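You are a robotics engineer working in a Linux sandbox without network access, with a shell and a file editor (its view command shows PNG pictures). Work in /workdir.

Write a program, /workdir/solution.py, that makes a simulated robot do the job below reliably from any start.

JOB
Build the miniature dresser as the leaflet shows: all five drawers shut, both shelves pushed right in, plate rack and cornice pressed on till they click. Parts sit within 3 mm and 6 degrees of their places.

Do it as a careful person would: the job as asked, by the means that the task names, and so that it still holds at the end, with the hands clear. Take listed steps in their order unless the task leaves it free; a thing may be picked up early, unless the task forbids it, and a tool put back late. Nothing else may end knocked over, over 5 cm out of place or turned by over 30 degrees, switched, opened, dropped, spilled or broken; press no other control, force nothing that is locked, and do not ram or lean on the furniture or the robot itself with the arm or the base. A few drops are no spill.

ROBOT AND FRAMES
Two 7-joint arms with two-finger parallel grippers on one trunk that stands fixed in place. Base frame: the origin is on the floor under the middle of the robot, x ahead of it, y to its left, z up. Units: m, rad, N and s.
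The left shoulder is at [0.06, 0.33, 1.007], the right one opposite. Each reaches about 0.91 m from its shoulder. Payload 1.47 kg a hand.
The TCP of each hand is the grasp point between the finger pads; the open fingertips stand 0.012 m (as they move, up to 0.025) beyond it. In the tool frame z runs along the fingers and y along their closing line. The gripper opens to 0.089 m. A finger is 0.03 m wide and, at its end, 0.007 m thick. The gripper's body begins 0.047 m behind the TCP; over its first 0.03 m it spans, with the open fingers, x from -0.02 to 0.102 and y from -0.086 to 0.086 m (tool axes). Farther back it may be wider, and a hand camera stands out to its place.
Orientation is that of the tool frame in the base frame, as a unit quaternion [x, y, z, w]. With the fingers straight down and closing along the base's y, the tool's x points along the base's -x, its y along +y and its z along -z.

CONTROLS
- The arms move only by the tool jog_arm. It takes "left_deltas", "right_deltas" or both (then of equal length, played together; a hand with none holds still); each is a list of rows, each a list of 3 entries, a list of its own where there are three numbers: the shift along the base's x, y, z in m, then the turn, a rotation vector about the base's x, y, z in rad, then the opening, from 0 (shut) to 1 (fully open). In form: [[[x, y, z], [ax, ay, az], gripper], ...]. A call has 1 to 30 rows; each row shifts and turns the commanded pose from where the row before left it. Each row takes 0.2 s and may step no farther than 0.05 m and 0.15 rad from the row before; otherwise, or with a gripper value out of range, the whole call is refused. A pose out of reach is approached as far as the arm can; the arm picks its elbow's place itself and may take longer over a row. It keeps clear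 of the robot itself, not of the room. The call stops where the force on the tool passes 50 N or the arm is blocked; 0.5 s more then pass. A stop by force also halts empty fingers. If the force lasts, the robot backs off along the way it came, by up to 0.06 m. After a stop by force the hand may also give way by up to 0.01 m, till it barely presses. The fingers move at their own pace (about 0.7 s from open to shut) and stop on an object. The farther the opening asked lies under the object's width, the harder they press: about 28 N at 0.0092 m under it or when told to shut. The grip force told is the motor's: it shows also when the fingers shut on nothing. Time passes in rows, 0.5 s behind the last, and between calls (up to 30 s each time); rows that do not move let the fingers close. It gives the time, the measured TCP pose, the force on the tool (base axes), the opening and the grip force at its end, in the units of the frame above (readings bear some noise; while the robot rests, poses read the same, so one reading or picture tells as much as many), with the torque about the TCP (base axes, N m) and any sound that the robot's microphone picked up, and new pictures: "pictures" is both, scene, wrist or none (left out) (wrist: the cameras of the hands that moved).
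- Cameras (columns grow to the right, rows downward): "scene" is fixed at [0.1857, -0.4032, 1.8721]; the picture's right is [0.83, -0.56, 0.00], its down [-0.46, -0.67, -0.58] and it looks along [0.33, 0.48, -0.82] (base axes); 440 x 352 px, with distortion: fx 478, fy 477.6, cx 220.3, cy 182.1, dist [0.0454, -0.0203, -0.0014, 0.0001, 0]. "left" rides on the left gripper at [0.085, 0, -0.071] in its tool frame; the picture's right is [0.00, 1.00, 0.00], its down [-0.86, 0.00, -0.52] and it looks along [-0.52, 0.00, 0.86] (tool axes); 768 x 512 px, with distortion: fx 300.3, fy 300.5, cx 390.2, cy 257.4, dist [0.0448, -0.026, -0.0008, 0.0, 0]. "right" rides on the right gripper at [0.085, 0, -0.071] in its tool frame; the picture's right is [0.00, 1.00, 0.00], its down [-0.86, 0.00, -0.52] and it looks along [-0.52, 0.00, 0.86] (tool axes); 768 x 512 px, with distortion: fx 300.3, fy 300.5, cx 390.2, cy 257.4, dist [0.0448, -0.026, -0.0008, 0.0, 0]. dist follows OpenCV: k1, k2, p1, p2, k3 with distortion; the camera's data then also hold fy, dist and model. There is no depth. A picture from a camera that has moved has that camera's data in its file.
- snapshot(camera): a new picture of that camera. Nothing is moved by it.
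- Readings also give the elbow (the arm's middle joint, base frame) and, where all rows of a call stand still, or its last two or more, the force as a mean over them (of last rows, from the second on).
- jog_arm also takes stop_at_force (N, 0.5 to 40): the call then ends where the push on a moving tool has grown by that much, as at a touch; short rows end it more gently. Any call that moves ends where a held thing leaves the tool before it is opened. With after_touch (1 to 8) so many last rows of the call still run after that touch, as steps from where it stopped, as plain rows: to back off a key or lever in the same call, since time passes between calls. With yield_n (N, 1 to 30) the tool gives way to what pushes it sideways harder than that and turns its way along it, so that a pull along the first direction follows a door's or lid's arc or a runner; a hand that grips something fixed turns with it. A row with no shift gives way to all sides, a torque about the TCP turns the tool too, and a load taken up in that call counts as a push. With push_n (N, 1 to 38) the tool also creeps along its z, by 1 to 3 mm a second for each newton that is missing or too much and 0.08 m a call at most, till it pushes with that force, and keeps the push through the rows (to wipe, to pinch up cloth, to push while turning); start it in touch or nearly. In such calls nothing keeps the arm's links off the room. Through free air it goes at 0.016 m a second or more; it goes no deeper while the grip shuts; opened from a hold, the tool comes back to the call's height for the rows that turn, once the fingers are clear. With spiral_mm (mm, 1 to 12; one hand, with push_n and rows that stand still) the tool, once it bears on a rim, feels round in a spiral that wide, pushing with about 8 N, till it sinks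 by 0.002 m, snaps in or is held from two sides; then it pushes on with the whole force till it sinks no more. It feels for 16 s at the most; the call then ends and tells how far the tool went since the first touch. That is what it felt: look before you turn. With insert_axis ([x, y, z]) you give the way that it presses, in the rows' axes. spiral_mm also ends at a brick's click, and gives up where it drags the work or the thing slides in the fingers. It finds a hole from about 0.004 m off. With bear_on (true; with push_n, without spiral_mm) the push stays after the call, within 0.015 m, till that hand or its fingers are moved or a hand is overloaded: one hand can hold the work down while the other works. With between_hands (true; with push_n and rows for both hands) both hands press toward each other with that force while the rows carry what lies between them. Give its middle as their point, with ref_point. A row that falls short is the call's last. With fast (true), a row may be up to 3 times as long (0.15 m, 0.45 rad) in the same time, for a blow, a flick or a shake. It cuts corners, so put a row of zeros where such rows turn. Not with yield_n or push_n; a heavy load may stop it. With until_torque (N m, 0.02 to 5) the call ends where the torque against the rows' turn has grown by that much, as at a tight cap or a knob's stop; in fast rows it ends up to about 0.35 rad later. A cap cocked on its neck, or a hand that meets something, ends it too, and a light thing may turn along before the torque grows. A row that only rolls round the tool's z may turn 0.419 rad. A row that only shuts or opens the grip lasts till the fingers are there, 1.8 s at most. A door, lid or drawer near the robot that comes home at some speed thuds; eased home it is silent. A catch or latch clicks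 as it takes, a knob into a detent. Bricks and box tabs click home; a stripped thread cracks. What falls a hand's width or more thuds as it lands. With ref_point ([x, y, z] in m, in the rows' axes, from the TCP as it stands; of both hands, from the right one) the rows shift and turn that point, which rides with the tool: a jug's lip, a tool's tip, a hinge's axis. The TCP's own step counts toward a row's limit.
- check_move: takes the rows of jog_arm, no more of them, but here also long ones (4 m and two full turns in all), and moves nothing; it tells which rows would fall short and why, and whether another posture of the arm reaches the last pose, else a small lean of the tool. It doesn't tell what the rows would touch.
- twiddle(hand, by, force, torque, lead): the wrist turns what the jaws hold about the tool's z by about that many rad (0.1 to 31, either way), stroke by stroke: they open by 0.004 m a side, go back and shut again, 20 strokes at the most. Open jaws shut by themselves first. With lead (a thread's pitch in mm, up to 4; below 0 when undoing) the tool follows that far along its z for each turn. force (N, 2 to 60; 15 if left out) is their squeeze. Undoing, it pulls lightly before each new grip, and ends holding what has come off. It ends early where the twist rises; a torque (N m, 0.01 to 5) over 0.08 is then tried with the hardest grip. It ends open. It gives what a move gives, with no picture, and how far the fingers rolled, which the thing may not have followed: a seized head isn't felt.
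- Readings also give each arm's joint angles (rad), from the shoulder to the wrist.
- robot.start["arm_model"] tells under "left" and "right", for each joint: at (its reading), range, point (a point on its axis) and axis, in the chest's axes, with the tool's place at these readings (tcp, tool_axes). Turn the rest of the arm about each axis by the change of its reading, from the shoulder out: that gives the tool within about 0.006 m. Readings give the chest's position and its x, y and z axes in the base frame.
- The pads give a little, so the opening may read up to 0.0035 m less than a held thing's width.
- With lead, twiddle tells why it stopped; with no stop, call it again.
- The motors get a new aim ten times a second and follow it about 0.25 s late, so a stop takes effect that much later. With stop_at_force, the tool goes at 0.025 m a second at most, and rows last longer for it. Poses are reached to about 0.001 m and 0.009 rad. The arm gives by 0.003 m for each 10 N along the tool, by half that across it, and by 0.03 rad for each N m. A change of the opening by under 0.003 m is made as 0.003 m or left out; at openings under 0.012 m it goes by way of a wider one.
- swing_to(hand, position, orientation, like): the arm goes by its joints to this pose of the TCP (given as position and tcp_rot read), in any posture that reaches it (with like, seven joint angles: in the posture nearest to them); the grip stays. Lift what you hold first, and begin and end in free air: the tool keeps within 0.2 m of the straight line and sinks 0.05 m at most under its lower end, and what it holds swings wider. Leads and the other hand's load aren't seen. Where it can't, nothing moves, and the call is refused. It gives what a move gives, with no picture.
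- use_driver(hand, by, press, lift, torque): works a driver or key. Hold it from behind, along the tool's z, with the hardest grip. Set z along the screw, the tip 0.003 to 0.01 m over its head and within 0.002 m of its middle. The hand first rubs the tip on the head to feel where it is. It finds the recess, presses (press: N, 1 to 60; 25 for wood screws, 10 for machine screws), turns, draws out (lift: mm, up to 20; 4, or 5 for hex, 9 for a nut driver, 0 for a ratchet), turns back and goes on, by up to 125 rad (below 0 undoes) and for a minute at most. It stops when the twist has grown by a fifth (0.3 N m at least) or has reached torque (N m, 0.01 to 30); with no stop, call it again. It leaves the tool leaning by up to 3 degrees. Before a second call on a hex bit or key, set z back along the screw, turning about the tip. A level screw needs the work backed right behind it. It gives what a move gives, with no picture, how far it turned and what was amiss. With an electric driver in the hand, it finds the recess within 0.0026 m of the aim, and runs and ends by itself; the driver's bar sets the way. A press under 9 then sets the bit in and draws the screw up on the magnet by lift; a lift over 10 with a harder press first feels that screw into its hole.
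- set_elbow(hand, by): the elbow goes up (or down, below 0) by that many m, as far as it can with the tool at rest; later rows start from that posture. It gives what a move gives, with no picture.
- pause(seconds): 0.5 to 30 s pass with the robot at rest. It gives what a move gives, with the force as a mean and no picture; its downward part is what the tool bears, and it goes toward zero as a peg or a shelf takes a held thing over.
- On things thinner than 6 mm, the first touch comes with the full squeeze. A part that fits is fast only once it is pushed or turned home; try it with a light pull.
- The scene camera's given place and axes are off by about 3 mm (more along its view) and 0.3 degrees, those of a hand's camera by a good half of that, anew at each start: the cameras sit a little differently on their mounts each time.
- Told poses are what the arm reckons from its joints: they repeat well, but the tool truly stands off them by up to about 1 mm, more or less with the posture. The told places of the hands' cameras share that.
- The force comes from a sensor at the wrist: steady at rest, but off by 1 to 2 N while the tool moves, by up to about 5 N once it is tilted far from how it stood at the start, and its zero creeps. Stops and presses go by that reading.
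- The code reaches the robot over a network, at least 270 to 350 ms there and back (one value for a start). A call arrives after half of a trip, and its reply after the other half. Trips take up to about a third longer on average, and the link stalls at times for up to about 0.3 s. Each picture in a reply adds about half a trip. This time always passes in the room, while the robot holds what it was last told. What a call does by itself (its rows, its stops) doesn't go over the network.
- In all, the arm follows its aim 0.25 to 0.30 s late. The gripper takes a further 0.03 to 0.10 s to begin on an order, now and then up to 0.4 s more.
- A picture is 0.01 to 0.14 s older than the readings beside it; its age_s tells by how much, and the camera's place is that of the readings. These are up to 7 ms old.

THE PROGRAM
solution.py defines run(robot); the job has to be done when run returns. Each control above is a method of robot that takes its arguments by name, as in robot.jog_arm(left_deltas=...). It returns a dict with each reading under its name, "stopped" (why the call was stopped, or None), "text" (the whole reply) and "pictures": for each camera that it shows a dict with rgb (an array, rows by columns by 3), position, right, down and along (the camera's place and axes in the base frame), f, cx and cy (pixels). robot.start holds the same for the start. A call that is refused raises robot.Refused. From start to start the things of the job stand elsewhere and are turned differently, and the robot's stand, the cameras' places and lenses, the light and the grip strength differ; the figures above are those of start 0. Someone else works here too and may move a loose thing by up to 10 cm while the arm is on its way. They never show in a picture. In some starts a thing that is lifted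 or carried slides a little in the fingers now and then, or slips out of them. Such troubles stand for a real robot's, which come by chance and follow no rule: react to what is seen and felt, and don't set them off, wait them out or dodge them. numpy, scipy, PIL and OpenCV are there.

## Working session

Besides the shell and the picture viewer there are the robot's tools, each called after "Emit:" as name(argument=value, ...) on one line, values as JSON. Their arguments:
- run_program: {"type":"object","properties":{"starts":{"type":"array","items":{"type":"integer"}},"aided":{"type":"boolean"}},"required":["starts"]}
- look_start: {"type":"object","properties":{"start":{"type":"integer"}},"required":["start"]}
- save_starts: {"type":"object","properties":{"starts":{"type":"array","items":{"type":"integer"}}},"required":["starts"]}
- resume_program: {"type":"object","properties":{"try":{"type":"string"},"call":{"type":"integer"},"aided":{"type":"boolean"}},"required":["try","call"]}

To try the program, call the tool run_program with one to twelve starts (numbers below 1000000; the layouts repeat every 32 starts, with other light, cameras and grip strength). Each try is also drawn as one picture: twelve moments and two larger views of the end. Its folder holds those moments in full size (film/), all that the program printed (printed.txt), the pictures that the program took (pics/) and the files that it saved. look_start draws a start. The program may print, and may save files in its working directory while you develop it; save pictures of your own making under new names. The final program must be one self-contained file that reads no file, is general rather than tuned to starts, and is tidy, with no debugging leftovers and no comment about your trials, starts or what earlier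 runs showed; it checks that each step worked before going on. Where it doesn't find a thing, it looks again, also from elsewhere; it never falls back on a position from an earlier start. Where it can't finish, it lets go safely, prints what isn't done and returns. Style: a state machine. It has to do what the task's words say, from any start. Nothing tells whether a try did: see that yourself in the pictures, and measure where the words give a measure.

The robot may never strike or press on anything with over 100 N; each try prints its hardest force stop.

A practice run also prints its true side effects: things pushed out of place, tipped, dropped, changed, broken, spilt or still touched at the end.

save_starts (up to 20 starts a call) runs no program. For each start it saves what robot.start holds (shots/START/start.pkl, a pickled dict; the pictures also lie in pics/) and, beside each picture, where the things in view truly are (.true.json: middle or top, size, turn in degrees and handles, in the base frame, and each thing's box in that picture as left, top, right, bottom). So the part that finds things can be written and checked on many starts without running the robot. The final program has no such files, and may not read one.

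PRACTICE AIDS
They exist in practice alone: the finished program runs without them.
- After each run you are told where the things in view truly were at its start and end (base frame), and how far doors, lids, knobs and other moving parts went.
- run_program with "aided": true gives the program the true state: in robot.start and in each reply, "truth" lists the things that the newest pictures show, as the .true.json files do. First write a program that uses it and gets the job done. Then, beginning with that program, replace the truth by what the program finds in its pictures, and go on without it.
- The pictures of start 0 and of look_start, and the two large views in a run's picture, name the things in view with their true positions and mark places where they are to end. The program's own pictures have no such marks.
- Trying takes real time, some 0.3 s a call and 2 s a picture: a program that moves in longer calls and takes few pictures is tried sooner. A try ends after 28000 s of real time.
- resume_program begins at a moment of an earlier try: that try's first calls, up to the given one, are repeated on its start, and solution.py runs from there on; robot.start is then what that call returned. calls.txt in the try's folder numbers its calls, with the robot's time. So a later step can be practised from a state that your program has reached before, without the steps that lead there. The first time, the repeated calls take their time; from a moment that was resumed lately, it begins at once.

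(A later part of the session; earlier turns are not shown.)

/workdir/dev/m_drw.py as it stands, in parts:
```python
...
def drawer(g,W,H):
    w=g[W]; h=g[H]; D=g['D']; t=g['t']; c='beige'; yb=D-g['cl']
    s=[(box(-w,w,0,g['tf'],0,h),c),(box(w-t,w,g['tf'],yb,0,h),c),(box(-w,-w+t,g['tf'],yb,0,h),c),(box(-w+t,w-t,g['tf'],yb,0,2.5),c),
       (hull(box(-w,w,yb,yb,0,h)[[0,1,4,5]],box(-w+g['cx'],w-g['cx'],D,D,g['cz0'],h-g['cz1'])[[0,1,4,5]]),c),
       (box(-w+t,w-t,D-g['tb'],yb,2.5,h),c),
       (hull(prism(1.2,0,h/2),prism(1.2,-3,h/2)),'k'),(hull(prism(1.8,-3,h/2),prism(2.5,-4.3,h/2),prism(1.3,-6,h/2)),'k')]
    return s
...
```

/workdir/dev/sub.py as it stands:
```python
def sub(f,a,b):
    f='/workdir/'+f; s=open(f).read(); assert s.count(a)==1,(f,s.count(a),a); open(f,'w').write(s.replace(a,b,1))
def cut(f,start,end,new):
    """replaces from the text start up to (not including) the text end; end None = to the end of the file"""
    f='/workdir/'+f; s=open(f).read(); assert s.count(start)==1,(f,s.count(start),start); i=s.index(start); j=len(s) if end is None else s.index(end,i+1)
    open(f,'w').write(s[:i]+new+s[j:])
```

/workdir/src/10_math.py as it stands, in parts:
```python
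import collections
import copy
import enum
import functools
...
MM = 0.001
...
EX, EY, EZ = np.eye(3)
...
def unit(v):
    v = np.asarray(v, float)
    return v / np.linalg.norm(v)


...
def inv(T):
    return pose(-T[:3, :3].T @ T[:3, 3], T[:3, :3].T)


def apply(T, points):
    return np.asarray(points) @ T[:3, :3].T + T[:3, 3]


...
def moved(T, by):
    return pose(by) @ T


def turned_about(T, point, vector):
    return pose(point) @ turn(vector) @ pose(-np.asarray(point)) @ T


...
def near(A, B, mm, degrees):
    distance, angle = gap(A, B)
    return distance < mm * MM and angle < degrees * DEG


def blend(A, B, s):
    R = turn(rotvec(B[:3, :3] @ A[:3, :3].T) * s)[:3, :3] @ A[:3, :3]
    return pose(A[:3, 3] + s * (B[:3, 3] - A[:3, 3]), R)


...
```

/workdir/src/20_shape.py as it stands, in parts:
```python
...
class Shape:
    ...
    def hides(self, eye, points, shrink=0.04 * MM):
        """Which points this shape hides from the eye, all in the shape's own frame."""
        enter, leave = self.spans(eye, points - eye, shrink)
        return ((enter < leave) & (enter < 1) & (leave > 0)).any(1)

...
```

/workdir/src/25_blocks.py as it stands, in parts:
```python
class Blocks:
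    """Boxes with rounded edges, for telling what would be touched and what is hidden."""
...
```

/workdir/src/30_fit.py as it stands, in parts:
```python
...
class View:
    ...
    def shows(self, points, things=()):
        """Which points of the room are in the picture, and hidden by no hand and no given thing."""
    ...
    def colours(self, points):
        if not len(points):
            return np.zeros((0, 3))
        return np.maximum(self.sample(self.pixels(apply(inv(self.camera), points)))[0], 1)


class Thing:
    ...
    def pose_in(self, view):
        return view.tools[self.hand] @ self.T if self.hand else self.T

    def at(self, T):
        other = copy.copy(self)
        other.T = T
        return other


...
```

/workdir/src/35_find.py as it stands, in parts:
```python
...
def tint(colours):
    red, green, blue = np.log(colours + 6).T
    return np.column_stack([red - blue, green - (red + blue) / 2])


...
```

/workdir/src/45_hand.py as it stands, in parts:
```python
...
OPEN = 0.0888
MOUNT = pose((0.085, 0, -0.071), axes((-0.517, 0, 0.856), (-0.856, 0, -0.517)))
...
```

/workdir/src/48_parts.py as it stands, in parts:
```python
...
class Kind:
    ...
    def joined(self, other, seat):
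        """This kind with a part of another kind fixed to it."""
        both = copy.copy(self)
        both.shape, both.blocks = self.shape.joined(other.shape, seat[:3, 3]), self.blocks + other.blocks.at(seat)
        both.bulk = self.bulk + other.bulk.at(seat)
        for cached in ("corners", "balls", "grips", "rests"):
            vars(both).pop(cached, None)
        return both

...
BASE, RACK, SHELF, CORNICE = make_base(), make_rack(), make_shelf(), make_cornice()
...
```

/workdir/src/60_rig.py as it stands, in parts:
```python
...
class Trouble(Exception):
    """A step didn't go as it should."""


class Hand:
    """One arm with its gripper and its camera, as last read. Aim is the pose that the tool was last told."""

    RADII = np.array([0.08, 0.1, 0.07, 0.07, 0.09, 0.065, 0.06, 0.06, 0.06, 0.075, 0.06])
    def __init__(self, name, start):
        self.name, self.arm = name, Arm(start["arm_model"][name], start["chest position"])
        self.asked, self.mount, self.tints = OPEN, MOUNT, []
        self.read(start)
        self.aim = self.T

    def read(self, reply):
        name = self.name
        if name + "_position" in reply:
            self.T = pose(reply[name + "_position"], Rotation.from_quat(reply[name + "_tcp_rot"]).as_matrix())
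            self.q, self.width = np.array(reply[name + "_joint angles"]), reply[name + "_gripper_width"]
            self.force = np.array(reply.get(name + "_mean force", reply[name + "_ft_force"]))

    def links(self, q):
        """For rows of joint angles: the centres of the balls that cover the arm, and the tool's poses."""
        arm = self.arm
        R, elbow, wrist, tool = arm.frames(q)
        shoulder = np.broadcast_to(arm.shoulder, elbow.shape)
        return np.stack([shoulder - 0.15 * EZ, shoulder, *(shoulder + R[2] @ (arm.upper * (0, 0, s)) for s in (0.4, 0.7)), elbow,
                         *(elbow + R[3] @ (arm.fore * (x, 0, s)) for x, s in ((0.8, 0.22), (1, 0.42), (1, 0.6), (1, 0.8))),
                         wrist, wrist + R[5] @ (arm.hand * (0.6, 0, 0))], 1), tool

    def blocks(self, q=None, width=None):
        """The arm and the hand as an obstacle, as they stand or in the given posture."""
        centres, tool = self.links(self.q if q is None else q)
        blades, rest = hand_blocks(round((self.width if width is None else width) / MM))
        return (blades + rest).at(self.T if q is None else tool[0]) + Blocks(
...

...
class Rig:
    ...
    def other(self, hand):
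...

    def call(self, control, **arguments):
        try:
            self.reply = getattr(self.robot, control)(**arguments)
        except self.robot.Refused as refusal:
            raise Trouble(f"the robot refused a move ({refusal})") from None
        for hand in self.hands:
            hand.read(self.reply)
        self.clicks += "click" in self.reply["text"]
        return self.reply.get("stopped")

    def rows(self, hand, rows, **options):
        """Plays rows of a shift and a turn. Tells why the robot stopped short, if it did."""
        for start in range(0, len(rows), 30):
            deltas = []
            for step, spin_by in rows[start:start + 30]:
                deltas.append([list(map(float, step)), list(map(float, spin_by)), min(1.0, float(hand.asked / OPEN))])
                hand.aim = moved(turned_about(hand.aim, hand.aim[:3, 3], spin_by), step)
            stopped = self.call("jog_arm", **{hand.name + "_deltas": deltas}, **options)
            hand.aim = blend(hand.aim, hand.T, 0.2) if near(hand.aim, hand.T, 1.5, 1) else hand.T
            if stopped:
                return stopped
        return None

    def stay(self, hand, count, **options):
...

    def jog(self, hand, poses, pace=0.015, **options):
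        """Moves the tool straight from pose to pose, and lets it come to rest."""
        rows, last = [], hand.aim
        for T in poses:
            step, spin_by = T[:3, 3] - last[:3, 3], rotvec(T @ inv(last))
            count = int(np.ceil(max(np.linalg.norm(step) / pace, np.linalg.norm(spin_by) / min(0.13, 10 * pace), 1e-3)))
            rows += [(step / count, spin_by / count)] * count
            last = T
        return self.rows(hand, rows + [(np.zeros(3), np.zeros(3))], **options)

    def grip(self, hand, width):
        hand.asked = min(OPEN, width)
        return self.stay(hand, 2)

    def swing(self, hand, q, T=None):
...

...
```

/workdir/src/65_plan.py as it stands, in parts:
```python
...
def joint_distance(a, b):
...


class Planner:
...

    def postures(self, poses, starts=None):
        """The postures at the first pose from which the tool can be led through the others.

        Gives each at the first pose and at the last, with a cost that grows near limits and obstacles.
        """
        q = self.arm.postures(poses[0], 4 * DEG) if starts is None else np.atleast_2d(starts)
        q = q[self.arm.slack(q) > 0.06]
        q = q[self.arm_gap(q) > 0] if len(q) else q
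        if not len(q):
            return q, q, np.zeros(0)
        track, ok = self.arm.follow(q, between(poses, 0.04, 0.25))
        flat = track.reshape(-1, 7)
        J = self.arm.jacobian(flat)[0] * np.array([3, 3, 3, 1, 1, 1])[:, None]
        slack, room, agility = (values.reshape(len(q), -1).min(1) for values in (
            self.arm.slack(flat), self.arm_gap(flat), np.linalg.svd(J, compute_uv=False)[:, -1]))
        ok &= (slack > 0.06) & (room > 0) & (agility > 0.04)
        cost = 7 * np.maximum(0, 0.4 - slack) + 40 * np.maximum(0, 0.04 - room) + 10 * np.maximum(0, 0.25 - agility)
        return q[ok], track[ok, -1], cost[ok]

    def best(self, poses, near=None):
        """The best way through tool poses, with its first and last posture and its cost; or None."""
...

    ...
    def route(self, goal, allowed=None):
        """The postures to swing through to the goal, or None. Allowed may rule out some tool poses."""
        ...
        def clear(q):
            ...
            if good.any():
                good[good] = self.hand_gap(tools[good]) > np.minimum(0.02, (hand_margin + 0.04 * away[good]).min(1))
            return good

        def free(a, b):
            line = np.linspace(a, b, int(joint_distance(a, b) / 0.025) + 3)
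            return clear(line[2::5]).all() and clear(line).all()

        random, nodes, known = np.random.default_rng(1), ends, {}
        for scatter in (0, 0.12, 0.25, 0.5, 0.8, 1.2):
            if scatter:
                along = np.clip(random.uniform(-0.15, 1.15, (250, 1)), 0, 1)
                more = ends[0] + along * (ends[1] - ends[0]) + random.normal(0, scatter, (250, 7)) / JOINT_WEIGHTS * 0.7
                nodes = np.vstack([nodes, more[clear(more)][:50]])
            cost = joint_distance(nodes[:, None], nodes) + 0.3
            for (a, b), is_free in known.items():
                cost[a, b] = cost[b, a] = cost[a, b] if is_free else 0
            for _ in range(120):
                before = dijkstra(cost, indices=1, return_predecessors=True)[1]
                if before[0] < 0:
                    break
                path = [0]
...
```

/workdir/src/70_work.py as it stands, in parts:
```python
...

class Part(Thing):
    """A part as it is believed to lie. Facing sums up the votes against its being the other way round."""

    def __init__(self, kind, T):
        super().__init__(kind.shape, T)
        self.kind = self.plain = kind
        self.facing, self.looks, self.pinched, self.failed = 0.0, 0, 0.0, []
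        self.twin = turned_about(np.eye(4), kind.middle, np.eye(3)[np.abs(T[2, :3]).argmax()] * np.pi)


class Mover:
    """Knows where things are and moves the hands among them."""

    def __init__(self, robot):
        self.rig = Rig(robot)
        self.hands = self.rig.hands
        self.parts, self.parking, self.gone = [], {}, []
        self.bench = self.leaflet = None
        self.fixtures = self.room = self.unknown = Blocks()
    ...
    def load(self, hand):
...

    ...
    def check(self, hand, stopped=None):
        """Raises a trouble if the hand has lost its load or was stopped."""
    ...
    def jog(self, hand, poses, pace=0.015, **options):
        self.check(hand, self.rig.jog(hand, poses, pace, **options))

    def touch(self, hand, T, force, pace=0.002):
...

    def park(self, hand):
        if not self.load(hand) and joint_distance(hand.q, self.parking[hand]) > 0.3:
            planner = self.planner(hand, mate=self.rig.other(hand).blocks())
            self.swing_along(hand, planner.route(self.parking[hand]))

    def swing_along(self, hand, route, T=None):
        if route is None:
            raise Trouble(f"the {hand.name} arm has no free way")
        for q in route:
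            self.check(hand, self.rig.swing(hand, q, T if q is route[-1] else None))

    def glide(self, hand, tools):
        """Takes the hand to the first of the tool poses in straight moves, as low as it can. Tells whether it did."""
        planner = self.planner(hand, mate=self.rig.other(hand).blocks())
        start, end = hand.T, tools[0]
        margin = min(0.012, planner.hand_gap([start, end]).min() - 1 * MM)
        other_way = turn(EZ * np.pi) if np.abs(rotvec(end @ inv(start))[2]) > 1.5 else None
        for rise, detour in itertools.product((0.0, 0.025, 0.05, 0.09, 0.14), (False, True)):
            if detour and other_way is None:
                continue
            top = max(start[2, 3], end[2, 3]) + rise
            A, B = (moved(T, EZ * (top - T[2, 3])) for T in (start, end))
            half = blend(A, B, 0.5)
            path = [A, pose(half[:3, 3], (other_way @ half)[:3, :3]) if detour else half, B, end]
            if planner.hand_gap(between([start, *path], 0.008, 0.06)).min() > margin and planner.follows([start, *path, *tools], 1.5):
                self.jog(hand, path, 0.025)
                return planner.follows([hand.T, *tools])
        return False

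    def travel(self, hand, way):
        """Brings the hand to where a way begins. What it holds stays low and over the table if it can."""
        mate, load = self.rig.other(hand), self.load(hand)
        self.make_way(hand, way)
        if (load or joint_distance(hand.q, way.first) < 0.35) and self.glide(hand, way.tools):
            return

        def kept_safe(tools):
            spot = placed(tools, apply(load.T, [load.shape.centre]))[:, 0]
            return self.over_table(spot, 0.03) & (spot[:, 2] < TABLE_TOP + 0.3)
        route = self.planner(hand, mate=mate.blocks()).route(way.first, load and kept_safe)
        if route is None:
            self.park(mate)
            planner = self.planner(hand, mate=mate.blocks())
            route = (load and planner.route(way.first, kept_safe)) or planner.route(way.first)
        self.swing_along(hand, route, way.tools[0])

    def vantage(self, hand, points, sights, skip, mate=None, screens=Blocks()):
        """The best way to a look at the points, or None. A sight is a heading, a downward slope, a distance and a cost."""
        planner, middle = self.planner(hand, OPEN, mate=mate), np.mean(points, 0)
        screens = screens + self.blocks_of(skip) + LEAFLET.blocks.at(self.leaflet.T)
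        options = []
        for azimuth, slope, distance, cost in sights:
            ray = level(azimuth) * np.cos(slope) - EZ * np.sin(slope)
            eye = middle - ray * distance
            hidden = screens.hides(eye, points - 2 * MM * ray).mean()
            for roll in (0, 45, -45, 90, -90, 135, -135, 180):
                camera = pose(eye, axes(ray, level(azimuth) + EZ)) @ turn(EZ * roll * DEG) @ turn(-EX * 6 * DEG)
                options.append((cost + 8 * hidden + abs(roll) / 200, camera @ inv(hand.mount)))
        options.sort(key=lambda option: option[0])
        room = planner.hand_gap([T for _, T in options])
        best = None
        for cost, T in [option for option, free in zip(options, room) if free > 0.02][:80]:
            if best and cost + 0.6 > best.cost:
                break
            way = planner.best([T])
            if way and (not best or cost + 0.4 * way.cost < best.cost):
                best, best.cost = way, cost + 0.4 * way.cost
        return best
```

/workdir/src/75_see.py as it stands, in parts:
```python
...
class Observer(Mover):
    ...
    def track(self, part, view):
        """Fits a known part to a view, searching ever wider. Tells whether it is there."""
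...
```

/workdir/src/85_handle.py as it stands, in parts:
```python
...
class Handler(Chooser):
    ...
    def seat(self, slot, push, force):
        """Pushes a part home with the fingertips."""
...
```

```bash
cd /workdir; sed -n 60,112p runs/016_start5/log.txt | cut -c1-190; grep -n "plate rack call" runs/016_start5/log.txt | head -3; sed -n '/FETCH plate rack/,$p' runs/016_start1/log.txt | cut -c1-190 | head -130
```

```text
    track v21 base  True [0.9 0.5 -1.2|0.0 -0.1 -0.3] r1.10
    measure v21 1 [-0.0 -69.7 20.5|0.2 -0.1 0.2] left 69.9 aside 20.7 ang 0.3 dresser [0.8 0.5 -0.7|-0.0 -0.1 -0.4]
    tips right c2.0 [-0.5  -0.29 -0.82] [-33.83  11.56  94.13]
    track v22 base  True [0.4 -0.0 1.7|0.1 0.2 0.2] r1.21
    held True [-3.23 -4.   11.61]
    track v23 wide drawer left True [0.1 2.2 -2.1|4.2 0.1 0.0] r1.06
    track v23 base  True [-3.8 -0.0 -2.0|-0.1 -0.2 0.0] r1.16
    measure v23 1 [3.6 -47.2 -0.5|4.7 0.4 -0.3] left 49.5 aside 5.1 ang 4.7 dresser [-3.8 -0.1 -1.5|-0.1 -0.2 0.1]
    track v24 wide drawer left True [-0.0 -0.0 -0.5|0.0 -0.1 -0.2] r1.05
    track v24 base  True [-0.1 0.3 -0.6|0.1 0.1 0.0] r1.21
    measure v24 1 [-0.0 -49.8 -0.3|-0.1 0.1 -0.3] left 49.9 aside 0.5 ang 0.3 dresser [-0.1 0.3 -0.1|0.1 0.1 0.0]
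    call 80 jog_arm STOP  [] {} [([-0.5, 0.5, 0.4], 57.5), ([-2.0, -3.5, 13.8], 4.3)]
    touch 8 True moved 5.8 short 4.3 [-0.5  0.5  0.4]
    track v25 wide drawer left True [-0.0 0.8 -1.0|3.4 0.0 0.0] r1.05
    track v25 base  True [-0.4 0.4 -0.6|-0.0 0.0 -0.0] r1.19
    measure v25 1 [-0.2 -39.2 -1.2|3.0 0.1 -0.1] left 40.5 aside 1.0 ang 3.0 dresser [-0.4 0.3 -0.1|-0.1 0.0 0.1]
  TROUBLE the left wide drawer has missed its place call 81 v 25
RECOVER left wide drawer call 81 t=None cpu 78
PLAN left wide drawer call 83 t=218.4 cpu 78
DELIVER left wide drawer call 83 t=218.4 cpu 78
    move wide drawer l c4.0 pick - g[-0. -1. 35.] o68 slot left 21 o74
    track v26 wide drawer left True [0.1 -0.8 0.1|-3.5 -0.1 -0.1] r1.04
    track v26 base  True [0.1 -9.6 -0.5|-0.0 -0.0 2.8] r1.18
    measure v26 1 [-4.5 -59.7 19.5|-3.4 0.3 -2.7] left 61.1 aside 17.2 ang 4.4 dresser [0.0 -9.4 0.1|0.0 -0.1 2.7]
PLAN left wide drawer call 87 t=None cpu 80
DELIVER left wide drawer call 87 t=None cpu 80
    move wide drawer l c3.5 pick - g[-0. -2. 34.] o68 slot left 21 o74
    track v27 wide drawer left True [0.1 0.0 -0.5|-0.0 0.0 0.1] r1.04
    track v27 base  True [-0.1 -0.1 -0.5|0.0 0.0 -0.0] r1.18
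    measure v27 1 [-0.1 -69.8 18.5|-0.1 -0.1 -0.1] left 69.9 aside 18.5 ang 0.1 dresser [-0.2 -0.1 0.0|-0.0 0.0 0.0]
    tips right c2.8 [-0.5  -0.29 -0.82] [ 6.17 11.56 94.13]
    track v28 base  True [0.9 -0.0 1.2|0.0 0.2 -0.1] r1.19
    held True [-3.91 -3.76 11.81]
    track v29 wide drawer left True [0.1 -0.2 -0.4|-0.1 -0.0 0.1] r1.05
    track v29 base  True [-4.3 0.8 -1.8|0.1 -0.3 -0.3] r1.23
    measure v29 1 [4.3 -50.9 0.4|-0.1 0.4 0.2] left 51.0 aside 4.3 ang 0.5 dresser [-4.3 0.7 -1.3|0.1 -0.2 -0.2]
    track v30 wide drawer left True [0.0 -0.1 -0.5|-0.1 -0.0 -0.0] r1.05
    track v30 base  True [0.4 0.2 -0.3|0.1 -0.1 -0.0] r1.24
    measure v30 1 [-0.7 -50.0 -0.4|-0.1 0.4 0.1] left 50.0 aside 1.0 ang 0.4 dresser [0.3 0.1 0.1|-0.0 0.0 0.1]
    call 101 jog_arm STOP  [] {} [([0.1, 0.5, 0.7], 57.5), ([-2.1, -3.6, 13.5], 4.3)]
    touch 8 True moved 5.5 short 4.4 [0.1 0.5 0.7]
    track v31 wide drawer left True [0.0 -0.1 -0.4|-0.1 -0.0 -0.0] r1.04
    track v31 base  True [-0.8 1.0 -0.2|-0.1 -0.0 -0.1] r1.19
    measure v31 1 [0.4 -40.5 -1.3|-0.1 0.0 0.1] left 40.6 aside 1.4 ang 0.1 dresser [-0.9 1.0 0.2|-0.1 -0.0 -0.0]
  TROUBLE the left wide drawer has missed its place call 102 v 31
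RECOVER left wide drawer call 102 t=None cpu 86
PLAN left wide drawer call 104 t=260.5 cpu 86
DELIVER left wide drawer call 104 t=260.5 cpu 86
    move wide drawer l c3.6 pick - g[-0. -2. 34.] o68 slot left 21 o74
    track v32 wide drawer left True [0.1 0.1 -0.5|0.0 0.0 0.1] r1.05
    track v32 base  True [-0.6 -11.8 -0.9|0.0 -0.0 3.3] r1.21
    measure v32 1 [-4.2 -55.7 19.4|-0.1 0.0 -3.2] left 57.3 aside 19.4 ang 3.2 dresser [-0.6 -11.7 -0.3|0.1 -0.0 3.3]
PLAN left wide drawer call 106 t=None cpu 88
514:FETCH plate rack call 496 t=None cpu 236
519:DELIVER plate rack call 506 t=None cpu 267
525:PLAN plate rack call 519 t=None cpu 283
FETCH plate rack call 494 t=None cpu 228
    move plate rack r c4.2 pick 1,3,1.83,3.14,0.61 g[25. 12. -4.] o30 -> l 1,28,4.71,0 g[ 0.  0. 93.] at [ 0.57 -0.1   0.94] slot left 0 o44
    track v127 plate rack  True [0.1 0.7 0.1|0.2 0.0 -0.2] r1.13
    facing plate rack 81 -> 76 TURNED
PLAN plate rack call 499 t=None cpu 263
FETCH plate rack call 499 t=None cpu 263
    move plate rack l c6.0 pick 1,3,4.97,3.14,0.44 g[-25.  12. 100.] o20 slot left 0 o9
    track v128 plate rack  True [0.2 -1.2 0.3|0.3 -0.3 -0.2] r1.17
    facing plate rack 76 -> 241 
    closed 10.5 (3.0..14.0) [-0.88  1.41  5.5 ]
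    track v129 plate rack left True [-0.3 -0.1 0.7|-0.0 0.3 -0.1] r1.13
    facing plate rack 241 -> 543 
DELIVER plate rack call 512 t=None cpu 274
    move plate rack l c2.3 pick - g[-26.  12.  99.] o13 slot left 0 o9
    track v130 plate rack left True [-0.3 -0.0 0.0|-0.0 0.0 0.0] r1.17
    track v130 base  True [1.2 -0.1 -0.1|-0.0 -0.1 0.0] r1.24
    measure v130 1 [-0.4 -0.4 51.9|-0.3 0.0 0.1] left 52.0 aside 0.7 ang 0.3 dresser [1.2 0.0 0.4|0.1 -0.2 0.0]
    track v131 plate rack left True [0.1 -0.2 -0.7|-0.1 -0.1 0.0] r1.22
    track v131 base  True [0.8 -0.7 1.2|-0.2 -0.1 -0.0] r1.16
    track v132 base  True [-3.3 1.8 -0.2|0.2 0.2 0.4] r0.94
    measure v132 2 [-0.0 0.2 10.0|-0.1 0.3 0.4] left 10.3 aside 0.7 ang 0.5 dresser [0.9 -0.9 1.4|-0.2 -0.1 -0.2]
    call 524 jog_arm STOP  [] {} [([-0.4, 1.1, 0.0], 2.7), ([-0.3, 0.0, -0.8], 88.7)]
    touch 8 True moved 4.3 short 6.3 [-0.4  1.1  0. ]
    track v133 plate rack left True [-0.2 -0.3 -0.8|-0.1 -0.2 -0.1] r1.24
    track v133 base  True [-0.8 0.7 -0.8|0.1 0.1 -0.2] r1.21
    track v134 base  True [-2.7 1.4 0.4|-0.0 0.1 0.7] r0.94
    measure v134 2 [0.3 0.8 5.4|-0.0 -0.1 0.1] left 5.5 aside 0.9 ang 0.2 dresser [-0.7 0.4 -0.8|0.2 0.1 -0.3]
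  TROUBLE the plate rack has missed its place call 526 v 134
RECOVER plate rack call 526 t=None cpu 286
PLAN plate rack call 527 t=1167.1 cpu 286
DELIVER plate rack call 527 t=1167.1 cpu 286
    move plate rack l c2.0 pick - g[-26.  12.  98.] o13 slot left 0 o9
    track v135 plate rack left True [-0.0 0.1 -0.5|0.1 -0.3 0.0] r1.18
    track v135 base  True [-0.2 0.3 -1.5|0.0 -0.1 0.4] r1.21
    measure v135 1 [0.6 -1.0 53.5|-0.1 -0.6 -0.1] left 54.1 aside 1.3 ang 0.6 dresser [-0.3 0.3 -1.1|0.1 0.1 0.3]
    track v136 plate rack left True [-0.1 -0.2 -1.2|-0.1 0.0 0.0] r1.22
    track v136 base  True [0.0 -0.2 0.0|0.1 -0.0 0.2] r1.21
    track v137 base  True [-2.3 1.1 1.9|-0.1 0.1 0.4] r0.94
    measure v137 2 [-0.2 -0.1 10.1|0.1 0.4 0.2] left 10.6 aside 0.4 ang 0.5 dresser [-0.0 -0.1 0.3|0.0 -0.1 0.2]
    touch 8 False moved 6.7 short 3.5 [-1.5  0.3  5.2]
    track v138 plate rack left True [0.2 -0.3 -0.3|-0.2 -0.2 -0.1] r1.22
    track v138 base  True [0.2 -0.1 0.2|0.0 0.0 -0.1] r1.20
    track v139 base  True [-2.8 1.6 0.5|-0.0 0.0 0.7] r0.95
    measure v139 2 [-0.1 -0.1 1.5|-0.1 -0.3 0.2] left 1.8 aside 0.3 ang 0.3 dresser [0.2 -0.2 0.5|-0.1 0.0 -0.1]
    call 538 jog_arm   ['heard: snap'] {'heard': 'snap'} [([-3.7, 0.4, 25.6], 3.1), ([-0.3, 0.3, -0.8], 88.7)]
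    touch 30 False moved 6.6 short 14.1 [-3.7  0.4 25.6]
SEAT plate rack call 540 t=1195.2 cpu 294
    tips left c0.2 [-0. -0. -1.] [  0.    9.5 190.3]
    track v140 base  True [-0.8 2.4 -0.1|0.0 -0.0 0.2] r1.04
    touch 30 False moved 18.9 short 7.1 [-2.4  0.1 10.7]
CHECK plate rack call 546 t=1209.0 cpu 295
    track v141 base  True [-1.7 -1.0 -0.8|-0.1 -0.0 0.1] r1.04
    gauge v141 plate rack True [0.1 0.1 -0.2|-0.3 0.1 -0.1] left -0.0 aside 0.2 ang 0.3 r1.11
SEAT plate rack call 550 t=None cpu 296
    tips left c0.2 [-0. -0. -1.] [-40.    9.5 190.3]
    track v142 base  True [-0.7 -0.2 0.2|-0.1 -0.2 0.2] r1.06
    touch 33 False moved 18.6 short 7.6 [-2.2  0.  11.1]
    call 557 jog_arm STOP stopped in row 3 (left hand): the held thing left the tool; the commanded pose is now the measured one [] {} [([-1.0, 0.4, 0.1], 19.0), ([-0.2, 0.2, -0.8], 88.7)]
  TROUBLE the left arm was stopped (stopped in row 3 (left hand): the held thing left the tool; the commanded pose is now the measured o) call 557 v 142
RECOVER plate rack call 557 t=1233.8 cpu 298
PLAN plate rack call 557 t=1233.8 cpu 298
CHECK plate rack call 557 t=1233.8 cpu 298
    track v143 base  True [0.5 0.6 -0.0|0.0 0.2 -0.3] r1.05
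    gauge v143 plate rack True [0.1 0.1 -0.0|-0.2 0.1 -0.1] left 0.1 aside 0.2 ang 0.2 r1.12
SEAT plate rack call 561 t=None cpu 300
    tips left c0.2 [ 0. -0. -1.] [ 40.    9.5 190.3]
    track v144 base  True [-0.6 0.3 -0.3|0.2 0.0 0.0] r1.18
    touch 36 False moved 19.4 short 7.5 [-1.9  0.6 12.2]
    call 568 jog_arm STOP stopped in row 4 (left hand): the held thing left the tool; the commanded pose is now the measured one [] {} [([-1.1, 0.3, 0.2], 18.4), ([-0.2, 0.3, -0.8], 88.7)]
  TROUBLE the left arm was stopped (stopped in row 4 (left hand): the held thing left the tool; the commanded pose is now the measured o) call 568 v 144
RECOVER plate rack call 568 t=1256.4 cpu 301
PLAN plate rack call 568 t=1256.4 cpu 301
CHECK plate rack call 568 t=1256.4 cpu 301
    track v145 base  True [0.5 -0.8 0.3|-0.1 -0.0 0.5] r1.06
    gauge v145 plate rack True [0.0 0.1 0.1|-0.1 0.0 -0.1] left 0.1 aside 0.3 ang 0.1 r1.13
PLAN plate rack call 572 t=None cpu 302
FETCH lower shelf call 572 t=None cpu 302
    move shelf r c2.7 pick 1,24,4.71,3.14 g[11. 12. 21.] o40 -> l 2,11,1.57,0 g[-31. -18.   6.] at [ 0.56 -0.16  0.86] slot left 0 o27
    track v146 shelf  True [0.7 1.0 2.1|2.1 -0.3 0.1] r1.21
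    closed 24.5 (24.3..24.3) [-0.33  0.11  0.2 ]
    track v147 shelf right True [-0.2 0.2 -1.8|-0.1 0.6 0.0] r1.07
DELIVER lower shelf call 582 t=None cpu 312
    move shelf r c1.0 pick - g[11. 12. 23.] o34 -> l 2,11,1.57,0 g[-31. -18.   6.] at [ 0.62 -0.16  0.87] slot left 0 o27
    track v148 shelf right True [-0.1 -0.1 0.1|-0.1 -0.1 0.1] r1.14
    track v149 shelf right True [0.9 0.8 -0.3|0.0 -0.0 -0.0] r1.16
    closed 11.2 (11.0..11.0) [-1.01  0.53  0.39]
    track v150 shelf left True [0.6 1.5 -0.1|-0.2 0.2 1.7] r1.14
PLAN lower shelf call 594 t=None cpu 318
DELIVER lower shelf call 594 t=None cpu 318
    move shelf l c0.3 pick - g[-32. -19.   5.] o21 slot left 0 o27
    track v151 shelf left True [-0.1 -2.1 -0.0|0.0 -0.1 -2.2] r1.12
    track v151 base  True [-0.3 0.7 0.2|-0.0 0.0 0.4] r1.02
    measure v151 1 [-1.1 -55.2 -0.2|-0.0 -0.2 -2.1] left 57.5 aside 0.5 ang 2.2 dresser [-0.2 0.8 0.7|-0.0 -0.0 0.5]
    tips right c1.8 [-0.26 -0.   -0.97] [ -7.23   9.5  193.1 ]
    track v152 base  True [0.1 -0.6 1.1|-0.3 -0.1 -0.2] r1.14
    held True [-3.88 -2.24 12.62]
    track v153 shelf left True [-0.5 -0.3 -0.5|0.0 0.1 0.4] r1.09
    track v153 base  True [-1.2 0.7 -1.4|0.2 0.0 0.1] r1.01
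    measure v153 1 [0.6 -32.0 0.9|-0.3 -0.0 0.3] left 32.3 aside 1.0 ang 0.4 dresser [-1.4 0.2 -0.6|0.4 -0.0 0.1]
    touch 8 False moved 9.4 short 0.8 [-1.3  0.3  0.4]
    track v154 shelf left True [-0.4 -1.3 -0.3|0.2 0.1 -0.7] r1.08
    track v154 base  True [-0.0 0.6 -0.8|-0.2 0.2 0.0] r1.02
    measure v154 1 [0.5 -19.6 -0.5|0.1 0.3 -0.9] left 20.6 aside 1.1 ang 1.0 dresser [-0.2 0.1 0.1|0.0 -0.0 -0.0]
    touch 14 False moved 19.3 short 1.6 [-3.   1.3 -0.4]
CHECK lower shelf call 614 t=1364.8 cpu 329
    track v155 base  True [2.1 1.0 -1.0|-0.2 0.2 -1.6] r1.06
    gauge v155 lower shelf True [-0.1 -0.6 -0.2|0.5 0.2 0.3] left 0.9 aside 0.3 ang 0.6 r1.00
PLAN lower shelf call 619 t=None cpu 331
FETCH upper shelf call 619 t=None cpu 331
    move shelf r c2.8 pick 1,24,4.71,0 g[-11.  12.  21.] o40 -> l 2,11,1.57,3.14 g[ 31. -18.   6.] at [ 0.58 -0.16  0.88] slot left 6 o21
    track v156 shelf  True [0.7 0.9 0.5|0.7 -0.3 0.3] r1.22
    closed 24.5 (24.3..24.3) [-0.3  -0.18  0.18]
    track v157 shelf right True [0.4 0.0 -1.2|-0.2 -0.6 0.0] r1.10
DELIVER upper shelf call 629 t=None cpu 339
    move shelf r c2.0 pick - g[-11.  12.  23.] o34 -> l 2,11,1.57,3.14 g[ 31. -18.   6.] at [ 0.58 -0.16  0.88] slot left 6 o21
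    track v158 shelf right True [0.1 -0.1 -0.2|0.3 0.1 0.0] r1.15
    track v159 shelf right True [0.4 0.6 -0.3|-0.2 0.1 -0.1] r1.18
    closed 11.2 (11.0..11.0) [-1.08  0.1   0.21]
    track v160 shelf left True [0.8 -3.0 0.2|0.1 0.2 -0.7] r0.89
PLAN upper shelf call 641 t=None cpu 345
DELIVER upper shelf call 641 t=None cpu 345
    move shelf l c1.3 pick - g[ 31. -15.   5.] o21 slot left 6 o21
  TROUBLE the left arm has no free way call 644 v 160
RECOVER upper shelf call 644 t=1439.8 cpu 359
PLAN upper shelf call 644 t=1439.8 cpu 359
DELIVER upper shelf call 644 t=1439.8 cpu 359
    move shelf l c1.3 pick - g[ 31. -15.   5.] o21 slot left 6 o21
    track v161 shelf left True [-3.7 3.9 -0.2|-0.2 -0.0 1.5] r1.13
    track v161 base  True [0.1 1.0 0.3|0.2 0.1 0.1] r1.01
    measure v161 1 [-4.7 -48.3 -0.8|-0.2 -0.3 1.4] left 49.8 aside 5.4 ang 1.5 dresser [0.3 1.0 0.5|0.2 0.0 0.1]
```

```bash
cd /workdir; for s in 0 2 3 5 6; do echo "== $s"; grep TROUBLE runs/016_start$s/log.txt | sed 's/ call [0-9]* v [0-9]*//' | cut -c1-260 | uniq -c | head -14; done; grep -n -B4 "refused" runs/016_start0/log.txt | head -12 | cut -c1-250;  grep -n -B4 "refused" runs/016_start3/log.txt | head -8 | cut -c1-250; grep -n -i "refus" runs/016_start*/calls.txt | head -5 | cut -c1-400
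```

```text
== 0
      1   TROUBLE the left wide drawer has missed its place
      1   TROUBLE the right wide drawer has missed its place
      1   TROUBLE the right arm was stopped (stopped in row 5 (right hand): the held thing left the tool; the commanded pose is now the measured )
      1   TROUBLE the right wide drawer has missed its place
      1   TROUBLE the right arm was stopped (stopped in row 5 (right hand): the held thing left the tool; the commanded pose is now the measured )
     10   TROUBLE the right wide drawer has missed its place
      1   TROUBLE the right arm was stopped (stopped in row 6 (right hand): the held thing left the tool; the commanded pose is now the measured )
     10   TROUBLE the right wide drawer has missed its place
== 2
      1   TROUBLE the base has slipped out of the left hand
== 3
      1   TROUBLE the dresser has moved
     28   TROUBLE the robot refused a move (it found no way there; nothing moved)
== 5
      1   TROUBLE the left arm has no free way
      2   TROUBLE the left wide drawer has missed its place
      1   TROUBLE the dresser has moved
      7   TROUBLE the right wide drawer has missed its place
      1   TROUBLE the right small drawer has missed its place
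      2   TROUBLE the robot refused a move (it found no way there; nothing moved)
      1   TROUBLE the dresser isn't where it was
== 6
      2   TROUBLE the left wide drawer has missed its place
     11   TROUBLE the right wide drawer has missed its place
      1   TROUBLE the right wide drawer can't be lined up
      1   TROUBLE the right wide drawer has missed its place
      2   TROUBLE the left small drawer has missed its place
      1   TROUBLE the middle small drawer can't be lined up
      2   TROUBLE the middle small drawer has missed its place
      2   TROUBLE the right arm has no free way
      1   TROUBLE the dresser isn't where it was
68-RECOVER left wide drawer call 73 t=None cpu 72
69-PLAN left wide drawer call 73 t=None cpu 72
70-FETCH left wide drawer call 73 t=None cpu 72
71-    move wide drawer l c9.1 pick 0,58,0,0 g[  0. -14.  13.] o74 table (0.738 0.220 0.773 y-90 t90) o74
72:  TROUBLE the robot refused a move (it found no way there; nothing moved) call 77 v 20
73-RECOVER left wide drawer call 77 t=217.4 cpu 73
74-PLAN left wide drawer call 77 t=217.4 cpu 73
75-FETCH left wide drawer call 77 t=217.4 cpu 73
```

```bash
cd /workdir; sed -n 44,80p runs/016_start3/log.txt | cut -c1-200; sed -n 72,84p runs/016_start3/calls.txt | cut -c1-330; grep -n -B6 -A2 "refused" runs/016_start5/log.txt | cut -c1-200 | head -24
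```

```text
    measure v14 1 [-0.2 -70.8 20.2|-0.6 -0.1 -0.1] left 70.9 aside 19.8 ang 0.6 dresser [0.1 0.6 0.5|0.1 0.1 0.1]
    tips left c1.9 [-0.17  0.3  -0.94] [-39.68   7.45  95.15]
    track v15 base  True [-0.7 -1.0 -1.0|-0.1 -0.1 -0.1] r1.07
    held True [-3.64 -0.78 12.95]
    track v16 wide drawer right True [-0.0 0.0 0.3|-0.1 -0.1 -0.1] r1.10
    facing wide drawer 207 -> 292 
    track v16 base  True [3.8 2.2 3.6|-7.1 -1.5 0.2] r0.92
    measure v16 1 [-3.6 -53.6 -11.0|6.9 1.3 -0.3] left 57.0 aside 7.3 ang 7.1 dresser [3.8 2.2 3.6|-7.0 -1.5 0.2]
    track v17 wide drawer right True [0.0 0.0 0.1|0.2 -0.1 -0.1] r1.07
    facing wide drawer 292 -> 372 
    track v17 base  True [-3.2 -0.9 1.9|1.2 -0.0 0.1] r1.13
    measure v17 1 [3.4 -49.6 0.9|-1.0 0.0 -0.2] left 49.7 aside 3.5 ang 1.0 dresser [-3.2 -0.9 1.9|1.2 0.0 0.1]
    track v18 wide drawer right True [0.0 -0.0 -0.1|-0.1 -0.0 0.0] r1.10
    track v18 base  True [0.0 -0.5 -0.0|-0.0 0.0 0.0] r1.10
    measure v18 1 [0.1 -49.9 0.7|-0.3 -0.2 -0.0] left 49.9 aside 0.6 ang 0.3 dresser [0.0 -0.5 -0.0|-0.0 0.0 0.0]
    touch 8 False moved 9.8 short 0.5 [-0.3 -0.6 -0.5]
    track v19 wide drawer right True [-0.0 -0.0 0.0|0.0 -0.0 0.0] r1.15
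    track v19 base  True [0.1 0.6 -0.1|0.1 -0.1 0.1] r1.11
    measure v19 1 [0.0 -36.1 0.6|-0.4 -0.1 -0.1] left 36.1 aside 0.4 ang 0.4 dresser [0.1 0.6 -0.1|0.1 -0.1 0.1]
    touch 14 False moved 14.6 short 0.7 [ 0.  -0.6 -0.5]
SEAT left wide drawer call 67 t=194.9 cpu 71
    tips right c0.9 [-0.    0.71 -0.71] [-30.75 -49.36  37.32]
    track v20 base  True [1.3 -3.3 -5.2|6.0 2.3 0.0] r0.93
  TROUBLE the dresser has moved call 73 v 20
RECOVER left wide drawer call 73 t=None cpu 72
PLAN left wide drawer call 73 t=None cpu 72
FETCH left wide drawer call 73 t=None cpu 72
    move wide drawer l c9.1 pick 0,58,0,0 g[  0. -14.  13.] o74 table (0.738 0.220 0.773 y-90 t90) o74
  TROUBLE the robot refused a move (it found no way there; nothing moved) call 77 v 20
RECOVER left wide drawer call 77 t=217.4 cpu 73
PLAN left wide drawer call 77 t=217.4 cpu 73
FETCH left wide drawer call 77 t=217.4 cpu 73
    move wide drawer l c8.9 pick 0,58,0,0 g[  0. -14.  13.] o74 table (0.738 0.220 0.773 y-90 t90) o74
  TROUBLE the robot refused a move (it found no way there; nothing moved) call 77 v 20
RECOVER left wide drawer call 77 t=217.4 cpu 75
PLAN left wide drawer call 77 t=217.4 cpu 75
FETCH left wide drawer call 77 t=217.4 cpu 75
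72 203.8 s swing_to
73 204.3 s snapshot
74 208.2 s jog_arm
75 211.3 s swing_to
76 215.1 s swing_to
77 217.4 s swing_to
78 267.7 s swing_to
525-PLAN plate rack call 519 t=None cpu 283
526-DELIVER plate rack call 519 t=None cpu 283
527-    move plate rack l c0.2 pick - g[ 0.  0. 91.] o38 slot left 0 o44
528-    track v135 plate rack left True [-0.1 -0.1 0.1|-0.1 0.0 -0.0] r1.16
529-    track v135 base  True [-0.4 0.1 -0.0|0.2 -0.1 0.1] r1.20
530-    measure v135 1 [-0.4 0.9 52.2|-0.1 0.4 -0.1] left 52.6 aside 1.1 ang 0.5 dresser [-0.3 1.0 0.2|0.2 -0.2 0.2]
531:  TROUBLE the robot refused a move (it found no way there; nothing moved) call 524 v 135
532-RECOVER plate rack call 524 t=1179.0 cpu 286
533-PLAN plate rack call 524 t=1179.0 cpu 286
534-DELIVER plate rack call 524 t=1179.0 cpu 286
535-    move plate rack l c0.2 pick - g[ 0. -0. 91.] o38 slot left 0 o44
536-    track v136 plate rack left True [0.0 -0.7 -0.5|-0.2 0.0 0.0] r1.16
537-    track v136 base  True [0.1 -1.1 -0.4|0.1 0.1 0.1] r1.20
538-    measure v136 1 [-1.5 1.0 51.2|-0.2 0.4 -0.1] left 51.7 aside 1.9 ang 0.5 dresser [0.1 -0.2 0.0|-0.0 0.0 0.1]
539:  TROUBLE the robot refused a move (it found no way there; nothing moved) call 526 v 136
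540-RECOVER plate rack call 526 t=None cpu 288
541-PLAN plate rack call 526 t=None cpu 288
```

```bash
cd /workdir; rm -rf /tmp/src_bak; cp -r src /tmp/src_bak; cat dev/sub.py; cat > /tmp/e1.py <<'EOF'
exec(open('/workdir/dev/sub.py').read())
# ---- rig
f='src/60_rig.py'
sub(f,'''    """A step didn't go as it should."""
''','''    """A step didn't go as it should."""


class Blocked(Trouble):
    """An arm can't get to a posture."""
''')
sub(f,'''        self.asked, self.mount, self.tints = OPEN, MOUNT, []
''','''        self.asked, self.mount, self.tints, self.shunned = OPEN, MOUNT, [], []
''')
sub(f,'''    def links(self, q):''','''    def reckon_aim(self, stopped):
        """A stop makes the pose reached the aim. Otherwise only an arm that presses on something stands off its aim."""
        if stopped:
            self.aim = self.T
        elif np.linalg.norm(self.force) < 3:
            self.aim = blend(self.aim, self.T, 0.2) if near(self.aim, self.T, 1.5, 1) else self.T

    def links(self, q):''')
sub(f,'''raise Trouble(f"the robot refused''','''raise Blocked(f"the robot refused''')
sub(f,'''        self.clicks += "click" in self.reply["text"]
''','''        self.clicks += any(sound in str(self.reply.get("heard")) for sound in ("snap", "click"))
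''')
cut(f,'''            deltas = []
''','''    def jog(self''','''            deltas, aim = [], hand.aim
            for step, spin_by in rows[start:start + 30]:
                deltas.append([list(map(float, step)), list(map(float, spin_by)), min(1.0, float(hand.asked / OPEN))])
                aim = moved(turned_about(aim, aim[:3, 3], spin_by), step)
            stopped = self.call("jog_arm", **{hand.name + "_deltas": deltas}, **options)
            hand.aim = aim
            hand.reckon_aim(stopped)
            self.other(hand).reckon_aim(False)
            if stopped:
                return stopped
        return None

''')
sub(f,'''        return self.stay(hand, 2)
''','''        return self.rows(hand, [(np.zeros(3), np.zeros(3))] * 2)
''')
# ---- planner
f='src/65_plan.py'
sub(f,'''        return q[ok], track[ok, -1], cost[ok]
''','''        return q[ok], track[ok, -1], (cost + 5 * self.shunning(q))[ok]
''')
sub(f,'''    def postures(self, poses, starts=None):''','''    def shunning(self, q):
        """For each posture, how many of those that the arm lately didn't get to are near it."""
        return sum((joint_distance(q, shunned) < 0.5 for shunned in self.hand.shunned), np.zeros(len(q)))

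    def postures(self, poses, starts=None):''')
sub(f,'np.random.default_rng(1), ends, {}','np.random.default_rng(len(self.hand.shunned)), ends, {}')
sub(f,'''more[clear(more)][:50]''','''more[clear(more) & (self.shunning(more) == 0)][:50]''')
# ---- mover
f='src/70_work.py'
cut(f,'''class Part(Thing):''','''class Mover:''','''class Part(Thing):
    """A part as it is believed to lie. Facing sums up the votes against its being the other way round."""

    def __init__(self, kind, T):
        super().__init__(kind.shape, T)
        self.kind = self.plain = kind
        self.facing, self.looks, self.pinched, self.troubles = 0.0, 0, 0.0, 0
        self.failed_grips, self.old_places = [], []
        self.twin = turned_about(np.eye(4), kind.middle, np.eye(3)[np.abs(T[2, :3]).argmax()] * np.pi)


''')
sub(f,'''        self.check(hand, self.rig.jog(hand, poses, pace, **options))
''','''        """Moves a tool through poses. An empty hand that is stopped only because it comes off something goes on."""
        stopped = self.rig.jog(hand, poses, pace, **options)
        if stopped and "left the tool" in stopped and not self.load(hand):
            stopped = self.rig.jog(hand, poses[-1:], pace, **options)
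        self.check(hand, stopped)
''')
cut(f,'''    def park(self, hand):''','''    def glide(''','''    def park(self, hand):
        if not self.load(hand) and joint_distance(hand.q, self.parking[hand]) > 0.3:
            planner = self.planner(hand, mate=self.rig.other(hand).blocks())
            self.swing_along(hand, planner.route(self.parking[hand]), self.parking[hand])

    def swing_along(self, hand, route, goal, T=None):
        """Swings an arm through postures to a goal. A posture that it doesn't get to is shunned for a while."""
        q = goal
        try:
            if route is None:
                raise Blocked(f"the {hand.name} arm has no free way")
            for q in route:
                self.check(hand, self.rig.swing(hand, q, T if q is route[-1] else None))
        except Blocked:
            hand.shunned.append(q)
            raise

''')
sub(f,'''        self.swing_along(hand, route, way.tools[0])
''','''        self.swing_along(hand, route, way.first, way.tools[0])

    def begin(self, hand, way, opening):
        """Brings an empty hand to where a way begins, and opens it so far."""
        if opening < hand.asked - 0.5 * MM:
            self.rig.grip(hand, opening)
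        self.travel(hand, way)
        if opening > hand.asked + 0.5 * MM:
            self.rig.grip(hand, opening)

    def arrive(self, choose):
        """Begins the option that choose gives, choosing anew if the arm is blocked. Gives that option, or None."""
        for _ in range(3):
            option = choose()
            with contextlib.suppress(Blocked):
                if option:
                    self.begin(option.hand, option.way, option.opening)
                return option
        return None
''')
sub(f,'''The best way to a look at the points''','''The best option for a look at the points''')
sub(f,'''                best, best.cost = way, cost + 0.4 * way.cost
''','''                best = SimpleNamespace(hand=hand, way=way, opening=OPEN, cost=cost + 0.4 * way.cost)
''')
sub('src/10_math.py','import copy\n','import contextlib\nimport copy\n')
# ---- knob
f='src/35_find.py'
open('/workdir/'+f,'a').write('''

def knob_votes(drawer, twin, view, others):
    """How much more a view speaks for a drawer as it is than for the same one turned by twin, going by its brown knob."""
    spots = np.array(list(itertools.product((-1.5, -0.75, 0, 0.75, 1.5), (-5.5, -4.5, -3.5), (-1.5, 0, 1.5)))) * MM + EZ * drawer.shape.centre[2]

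    def votes(T):
        eye = apply(inv(T), view.camera[:3, 3])
        points = np.array([apply(T, spots + EX * aside) for aside in (0, -6.5 * MM, 6.5 * MM)])
        seen = view.shows(points.reshape(-1, 3), others).reshape(3, -1).all(0) & ~Blocks(drawer.kind.blocks.rows[:-1]).hides(eye, spots)
        if seen.mean() < 0.6:
            return 0
        warmth = np.array([tint(view.colours(line[seen]))[:, 0] for line in points])
        contrast, ray = np.percentile(warmth[0] - warmth[1:].max(0), 80), eye - spots.mean(0)
        would_show = abs(unit(ray)[0]) < 0.75 and np.linalg.norm(ray) < 0.4
        return 130 * (contrast > 0.16) - 65 * (contrast < 0.08 and would_show)
    return votes(drawer.pose_in(view)) - votes(drawer.pose_in(view) @ twin)
''')
# ---- parts
f='src/48_parts.py'
sub(f,'''        both.bulk = self.bulk + other.bulk.at(seat)
''','''        both.bulk = self.bulk + other.bulk.at(seat)
        if other is RACK:
            both.pinches = self.pinches + [(axis, limits + np.repeat(seat[:3, 3], 2) / MM, cost) for axis, limits, cost in other.pinches]
''')
EOF
python3 /tmp/e1.py; cat dev/t_find.py dev/sv.py dev/core.py
```

```text
def sub(f,a,b):
    f='/workdir/'+f; s=open(f).read(); assert s.count(a)==1,(f,s.count(a),a); open(f,'w').write(s.replace(a,b,1))
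def cut(f,start,end,new):
    """replaces from the text start up to (not including) the text end; end None = to the end of the file"""
    f='/workdir/'+f; s=open(f).read(); assert s.count(start)==1,(f,s.count(start),start); i=s.index(start); j=len(s) if end is None else s.index(end,i+1)
    open(f,'w').write(s[:i]+new+s[j:])
exec(open('/workdir/dev/sv.py').read().split("if __name__")[0])
KN={'dresser base':BASE,'wide dresser drawer':WIDE,'small dresser drawer':SMALL,'plate rack':RACK,'dresser shelf':SHELF,'dresser cornice':CORNICE}
class Fake:
    def __init__(s,n): s.start=pickle.load(open(f'/workdir/shots/{int(n)%32}/start.pkl','rb'))
for n in sys.argv[1:]:
    views,truth,bT=load_survey(n); r=Fake(n); w=Observer(r); t=time.time(); ok=w.find_table(r.start['pictures']); e=gap(w.bench.T,bT)
    tints=[table_tint(v,bT) for v in views]
    for i,v in enumerate(views): v.table=np.median([x for x in (tints[:4] if i<4 else tints[4:]) if x is not None],0)
    refine([w.bench], views, [spread((5, 5, 0.5), (0, 0, 0.4))], wobble=1 * MM, reaches=(8, 5, 3, 2))
    search(w.leaflet, views, spread((45, 35, 0), (0, 0, 7)), (), 6000); refine([w.leaflet], views, [spread((5, 5, 0), (0, 0, 1))], wobble=1 * MM)
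    w.furnish(w.bench.T,w.leaflet.T); w.find(views,*apply(w.bench.T,WORK_AREA)); o=[]
    for p in sorted(w.parts,key=lambda p:p.kind.name):
        tt=[x for x in truth if KN.get(x['name']) is p.kind]; c=apply(p.T,p.shape.centre); x=min(tt,key=lambda x:np.linalg.norm(c-x['centre']))
        o.append('%s %.1f,%.0f r%.2f f%d'%(p.kind.name[:2],np.linalg.norm(c-x['centre'])*1000,wrap(heading(p.T[:,0])-x['yaw']*DEG)/DEG,rating(p,w.nearest(p,views),w.others(p)),p.facing))
    print(n,ok,'%.0fs'%(time.time()-t),len(w.parts),' | '.join(o),flush=True)
    pickle.dump(dict(bench=w.bench.T,leaflet=w.leaflet.T,parts=[(p.kind.name,p.T) for p in w.parts]),open(f'/workdir/dev/found_{n}.pkl','wb'))
exec(open('/workdir/dev/core.py').read())
def load_survey(n,run='011'):
    d=pickle.load(open(f'/workdir/runs/{run}_start{n}/survey.pkl','rb'))
    views=[View(v['pic'],v['camera'],v['tools'],Blocks(v['screens'])) for v in d['views']]
    T={}
    for tr in d['truth']:
        for t in tr: T[(t['name'],tuple(t['centre']))]=t
    return views,list(T.values()),d['bench']
if __name__=='__main__':
    ims=[]
    for a in sys.argv[1:]:
        n,ks=a.split(':'); views,_,_=load_survey(n)
        for k in ks: ims.append(cv2.resize(np.clip(views[int(k)].image,0,255).astype(np.uint8)[::-1,::-1],None,fx=0.66,fy=0.66,interpolation=cv2.INTER_AREA))
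    sheet(ims,3)
import pickle,glob,sys,time,json
for _f in sorted(glob.glob('/workdir/src/[1-9]*.py')): exec(compile(open(_f).read(),_f,'exec'))
np.set_printoptions(precision=4,suppress=True,linewidth=170)
def cam_of(p): return pose(p['position'],Rotation.from_matrix(np.column_stack([p['right'],p['down'],p['along']])).as_matrix())
def sheet(ims,cols,out='/workdir/dev/v/a.png'):
    ims=list(ims)
    while len(ims)%cols: ims.append(ims[0]*0)
    cv2.imwrite(out,np.vstack([np.hstack(ims[i:i+cols]) for i in range(0,len(ims),cols)])[...,::-1])
def overlay(view,things,size=(760,400),pad=15,gamma=1.0,full=False,others=()):
    U=[Trace(t,view,[o for o in [*things,*others] if o is not t],5000).uv for t in things]
    U=np.vstack(U); H,W=view.image.shape[:2]
    if full or len(U)==0: lo,hi=np.array([0,0]),np.array([W,H])
    else: lo=np.clip(U.min(0)-pad,0,[W-8,H-8]).astype(int); hi=np.clip(U.max(0)+pad,8,[W,H]).astype(int)
    sc=min(size[0]/(hi[0]-lo[0]),size[1]/(hi[1]-lo[1]))
    im=(255*(np.clip(view.image,0,255)/255)**gamma).astype(np.uint8)
    im=cv2.resize(im[lo[1]:hi[1],lo[0]:hi[0]],None,fx=sc,fy=sc,interpolation=cv2.INTER_CUBIC)
    for u in (U-lo+0.5)*sc-0.5: cv2.circle(im,(int(u[0]*16),int(u[1]*16)),13,(255,0,0),-1,cv2.LINE_AA,4)
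    im=np.ascontiguousarray(im[::-1,::-1])
    o=np.zeros((size[1],size[0],3),np.uint8); o[:im.shape[0],:im.shape[1]]=im[:size[1],:size[0]]
    return o
```

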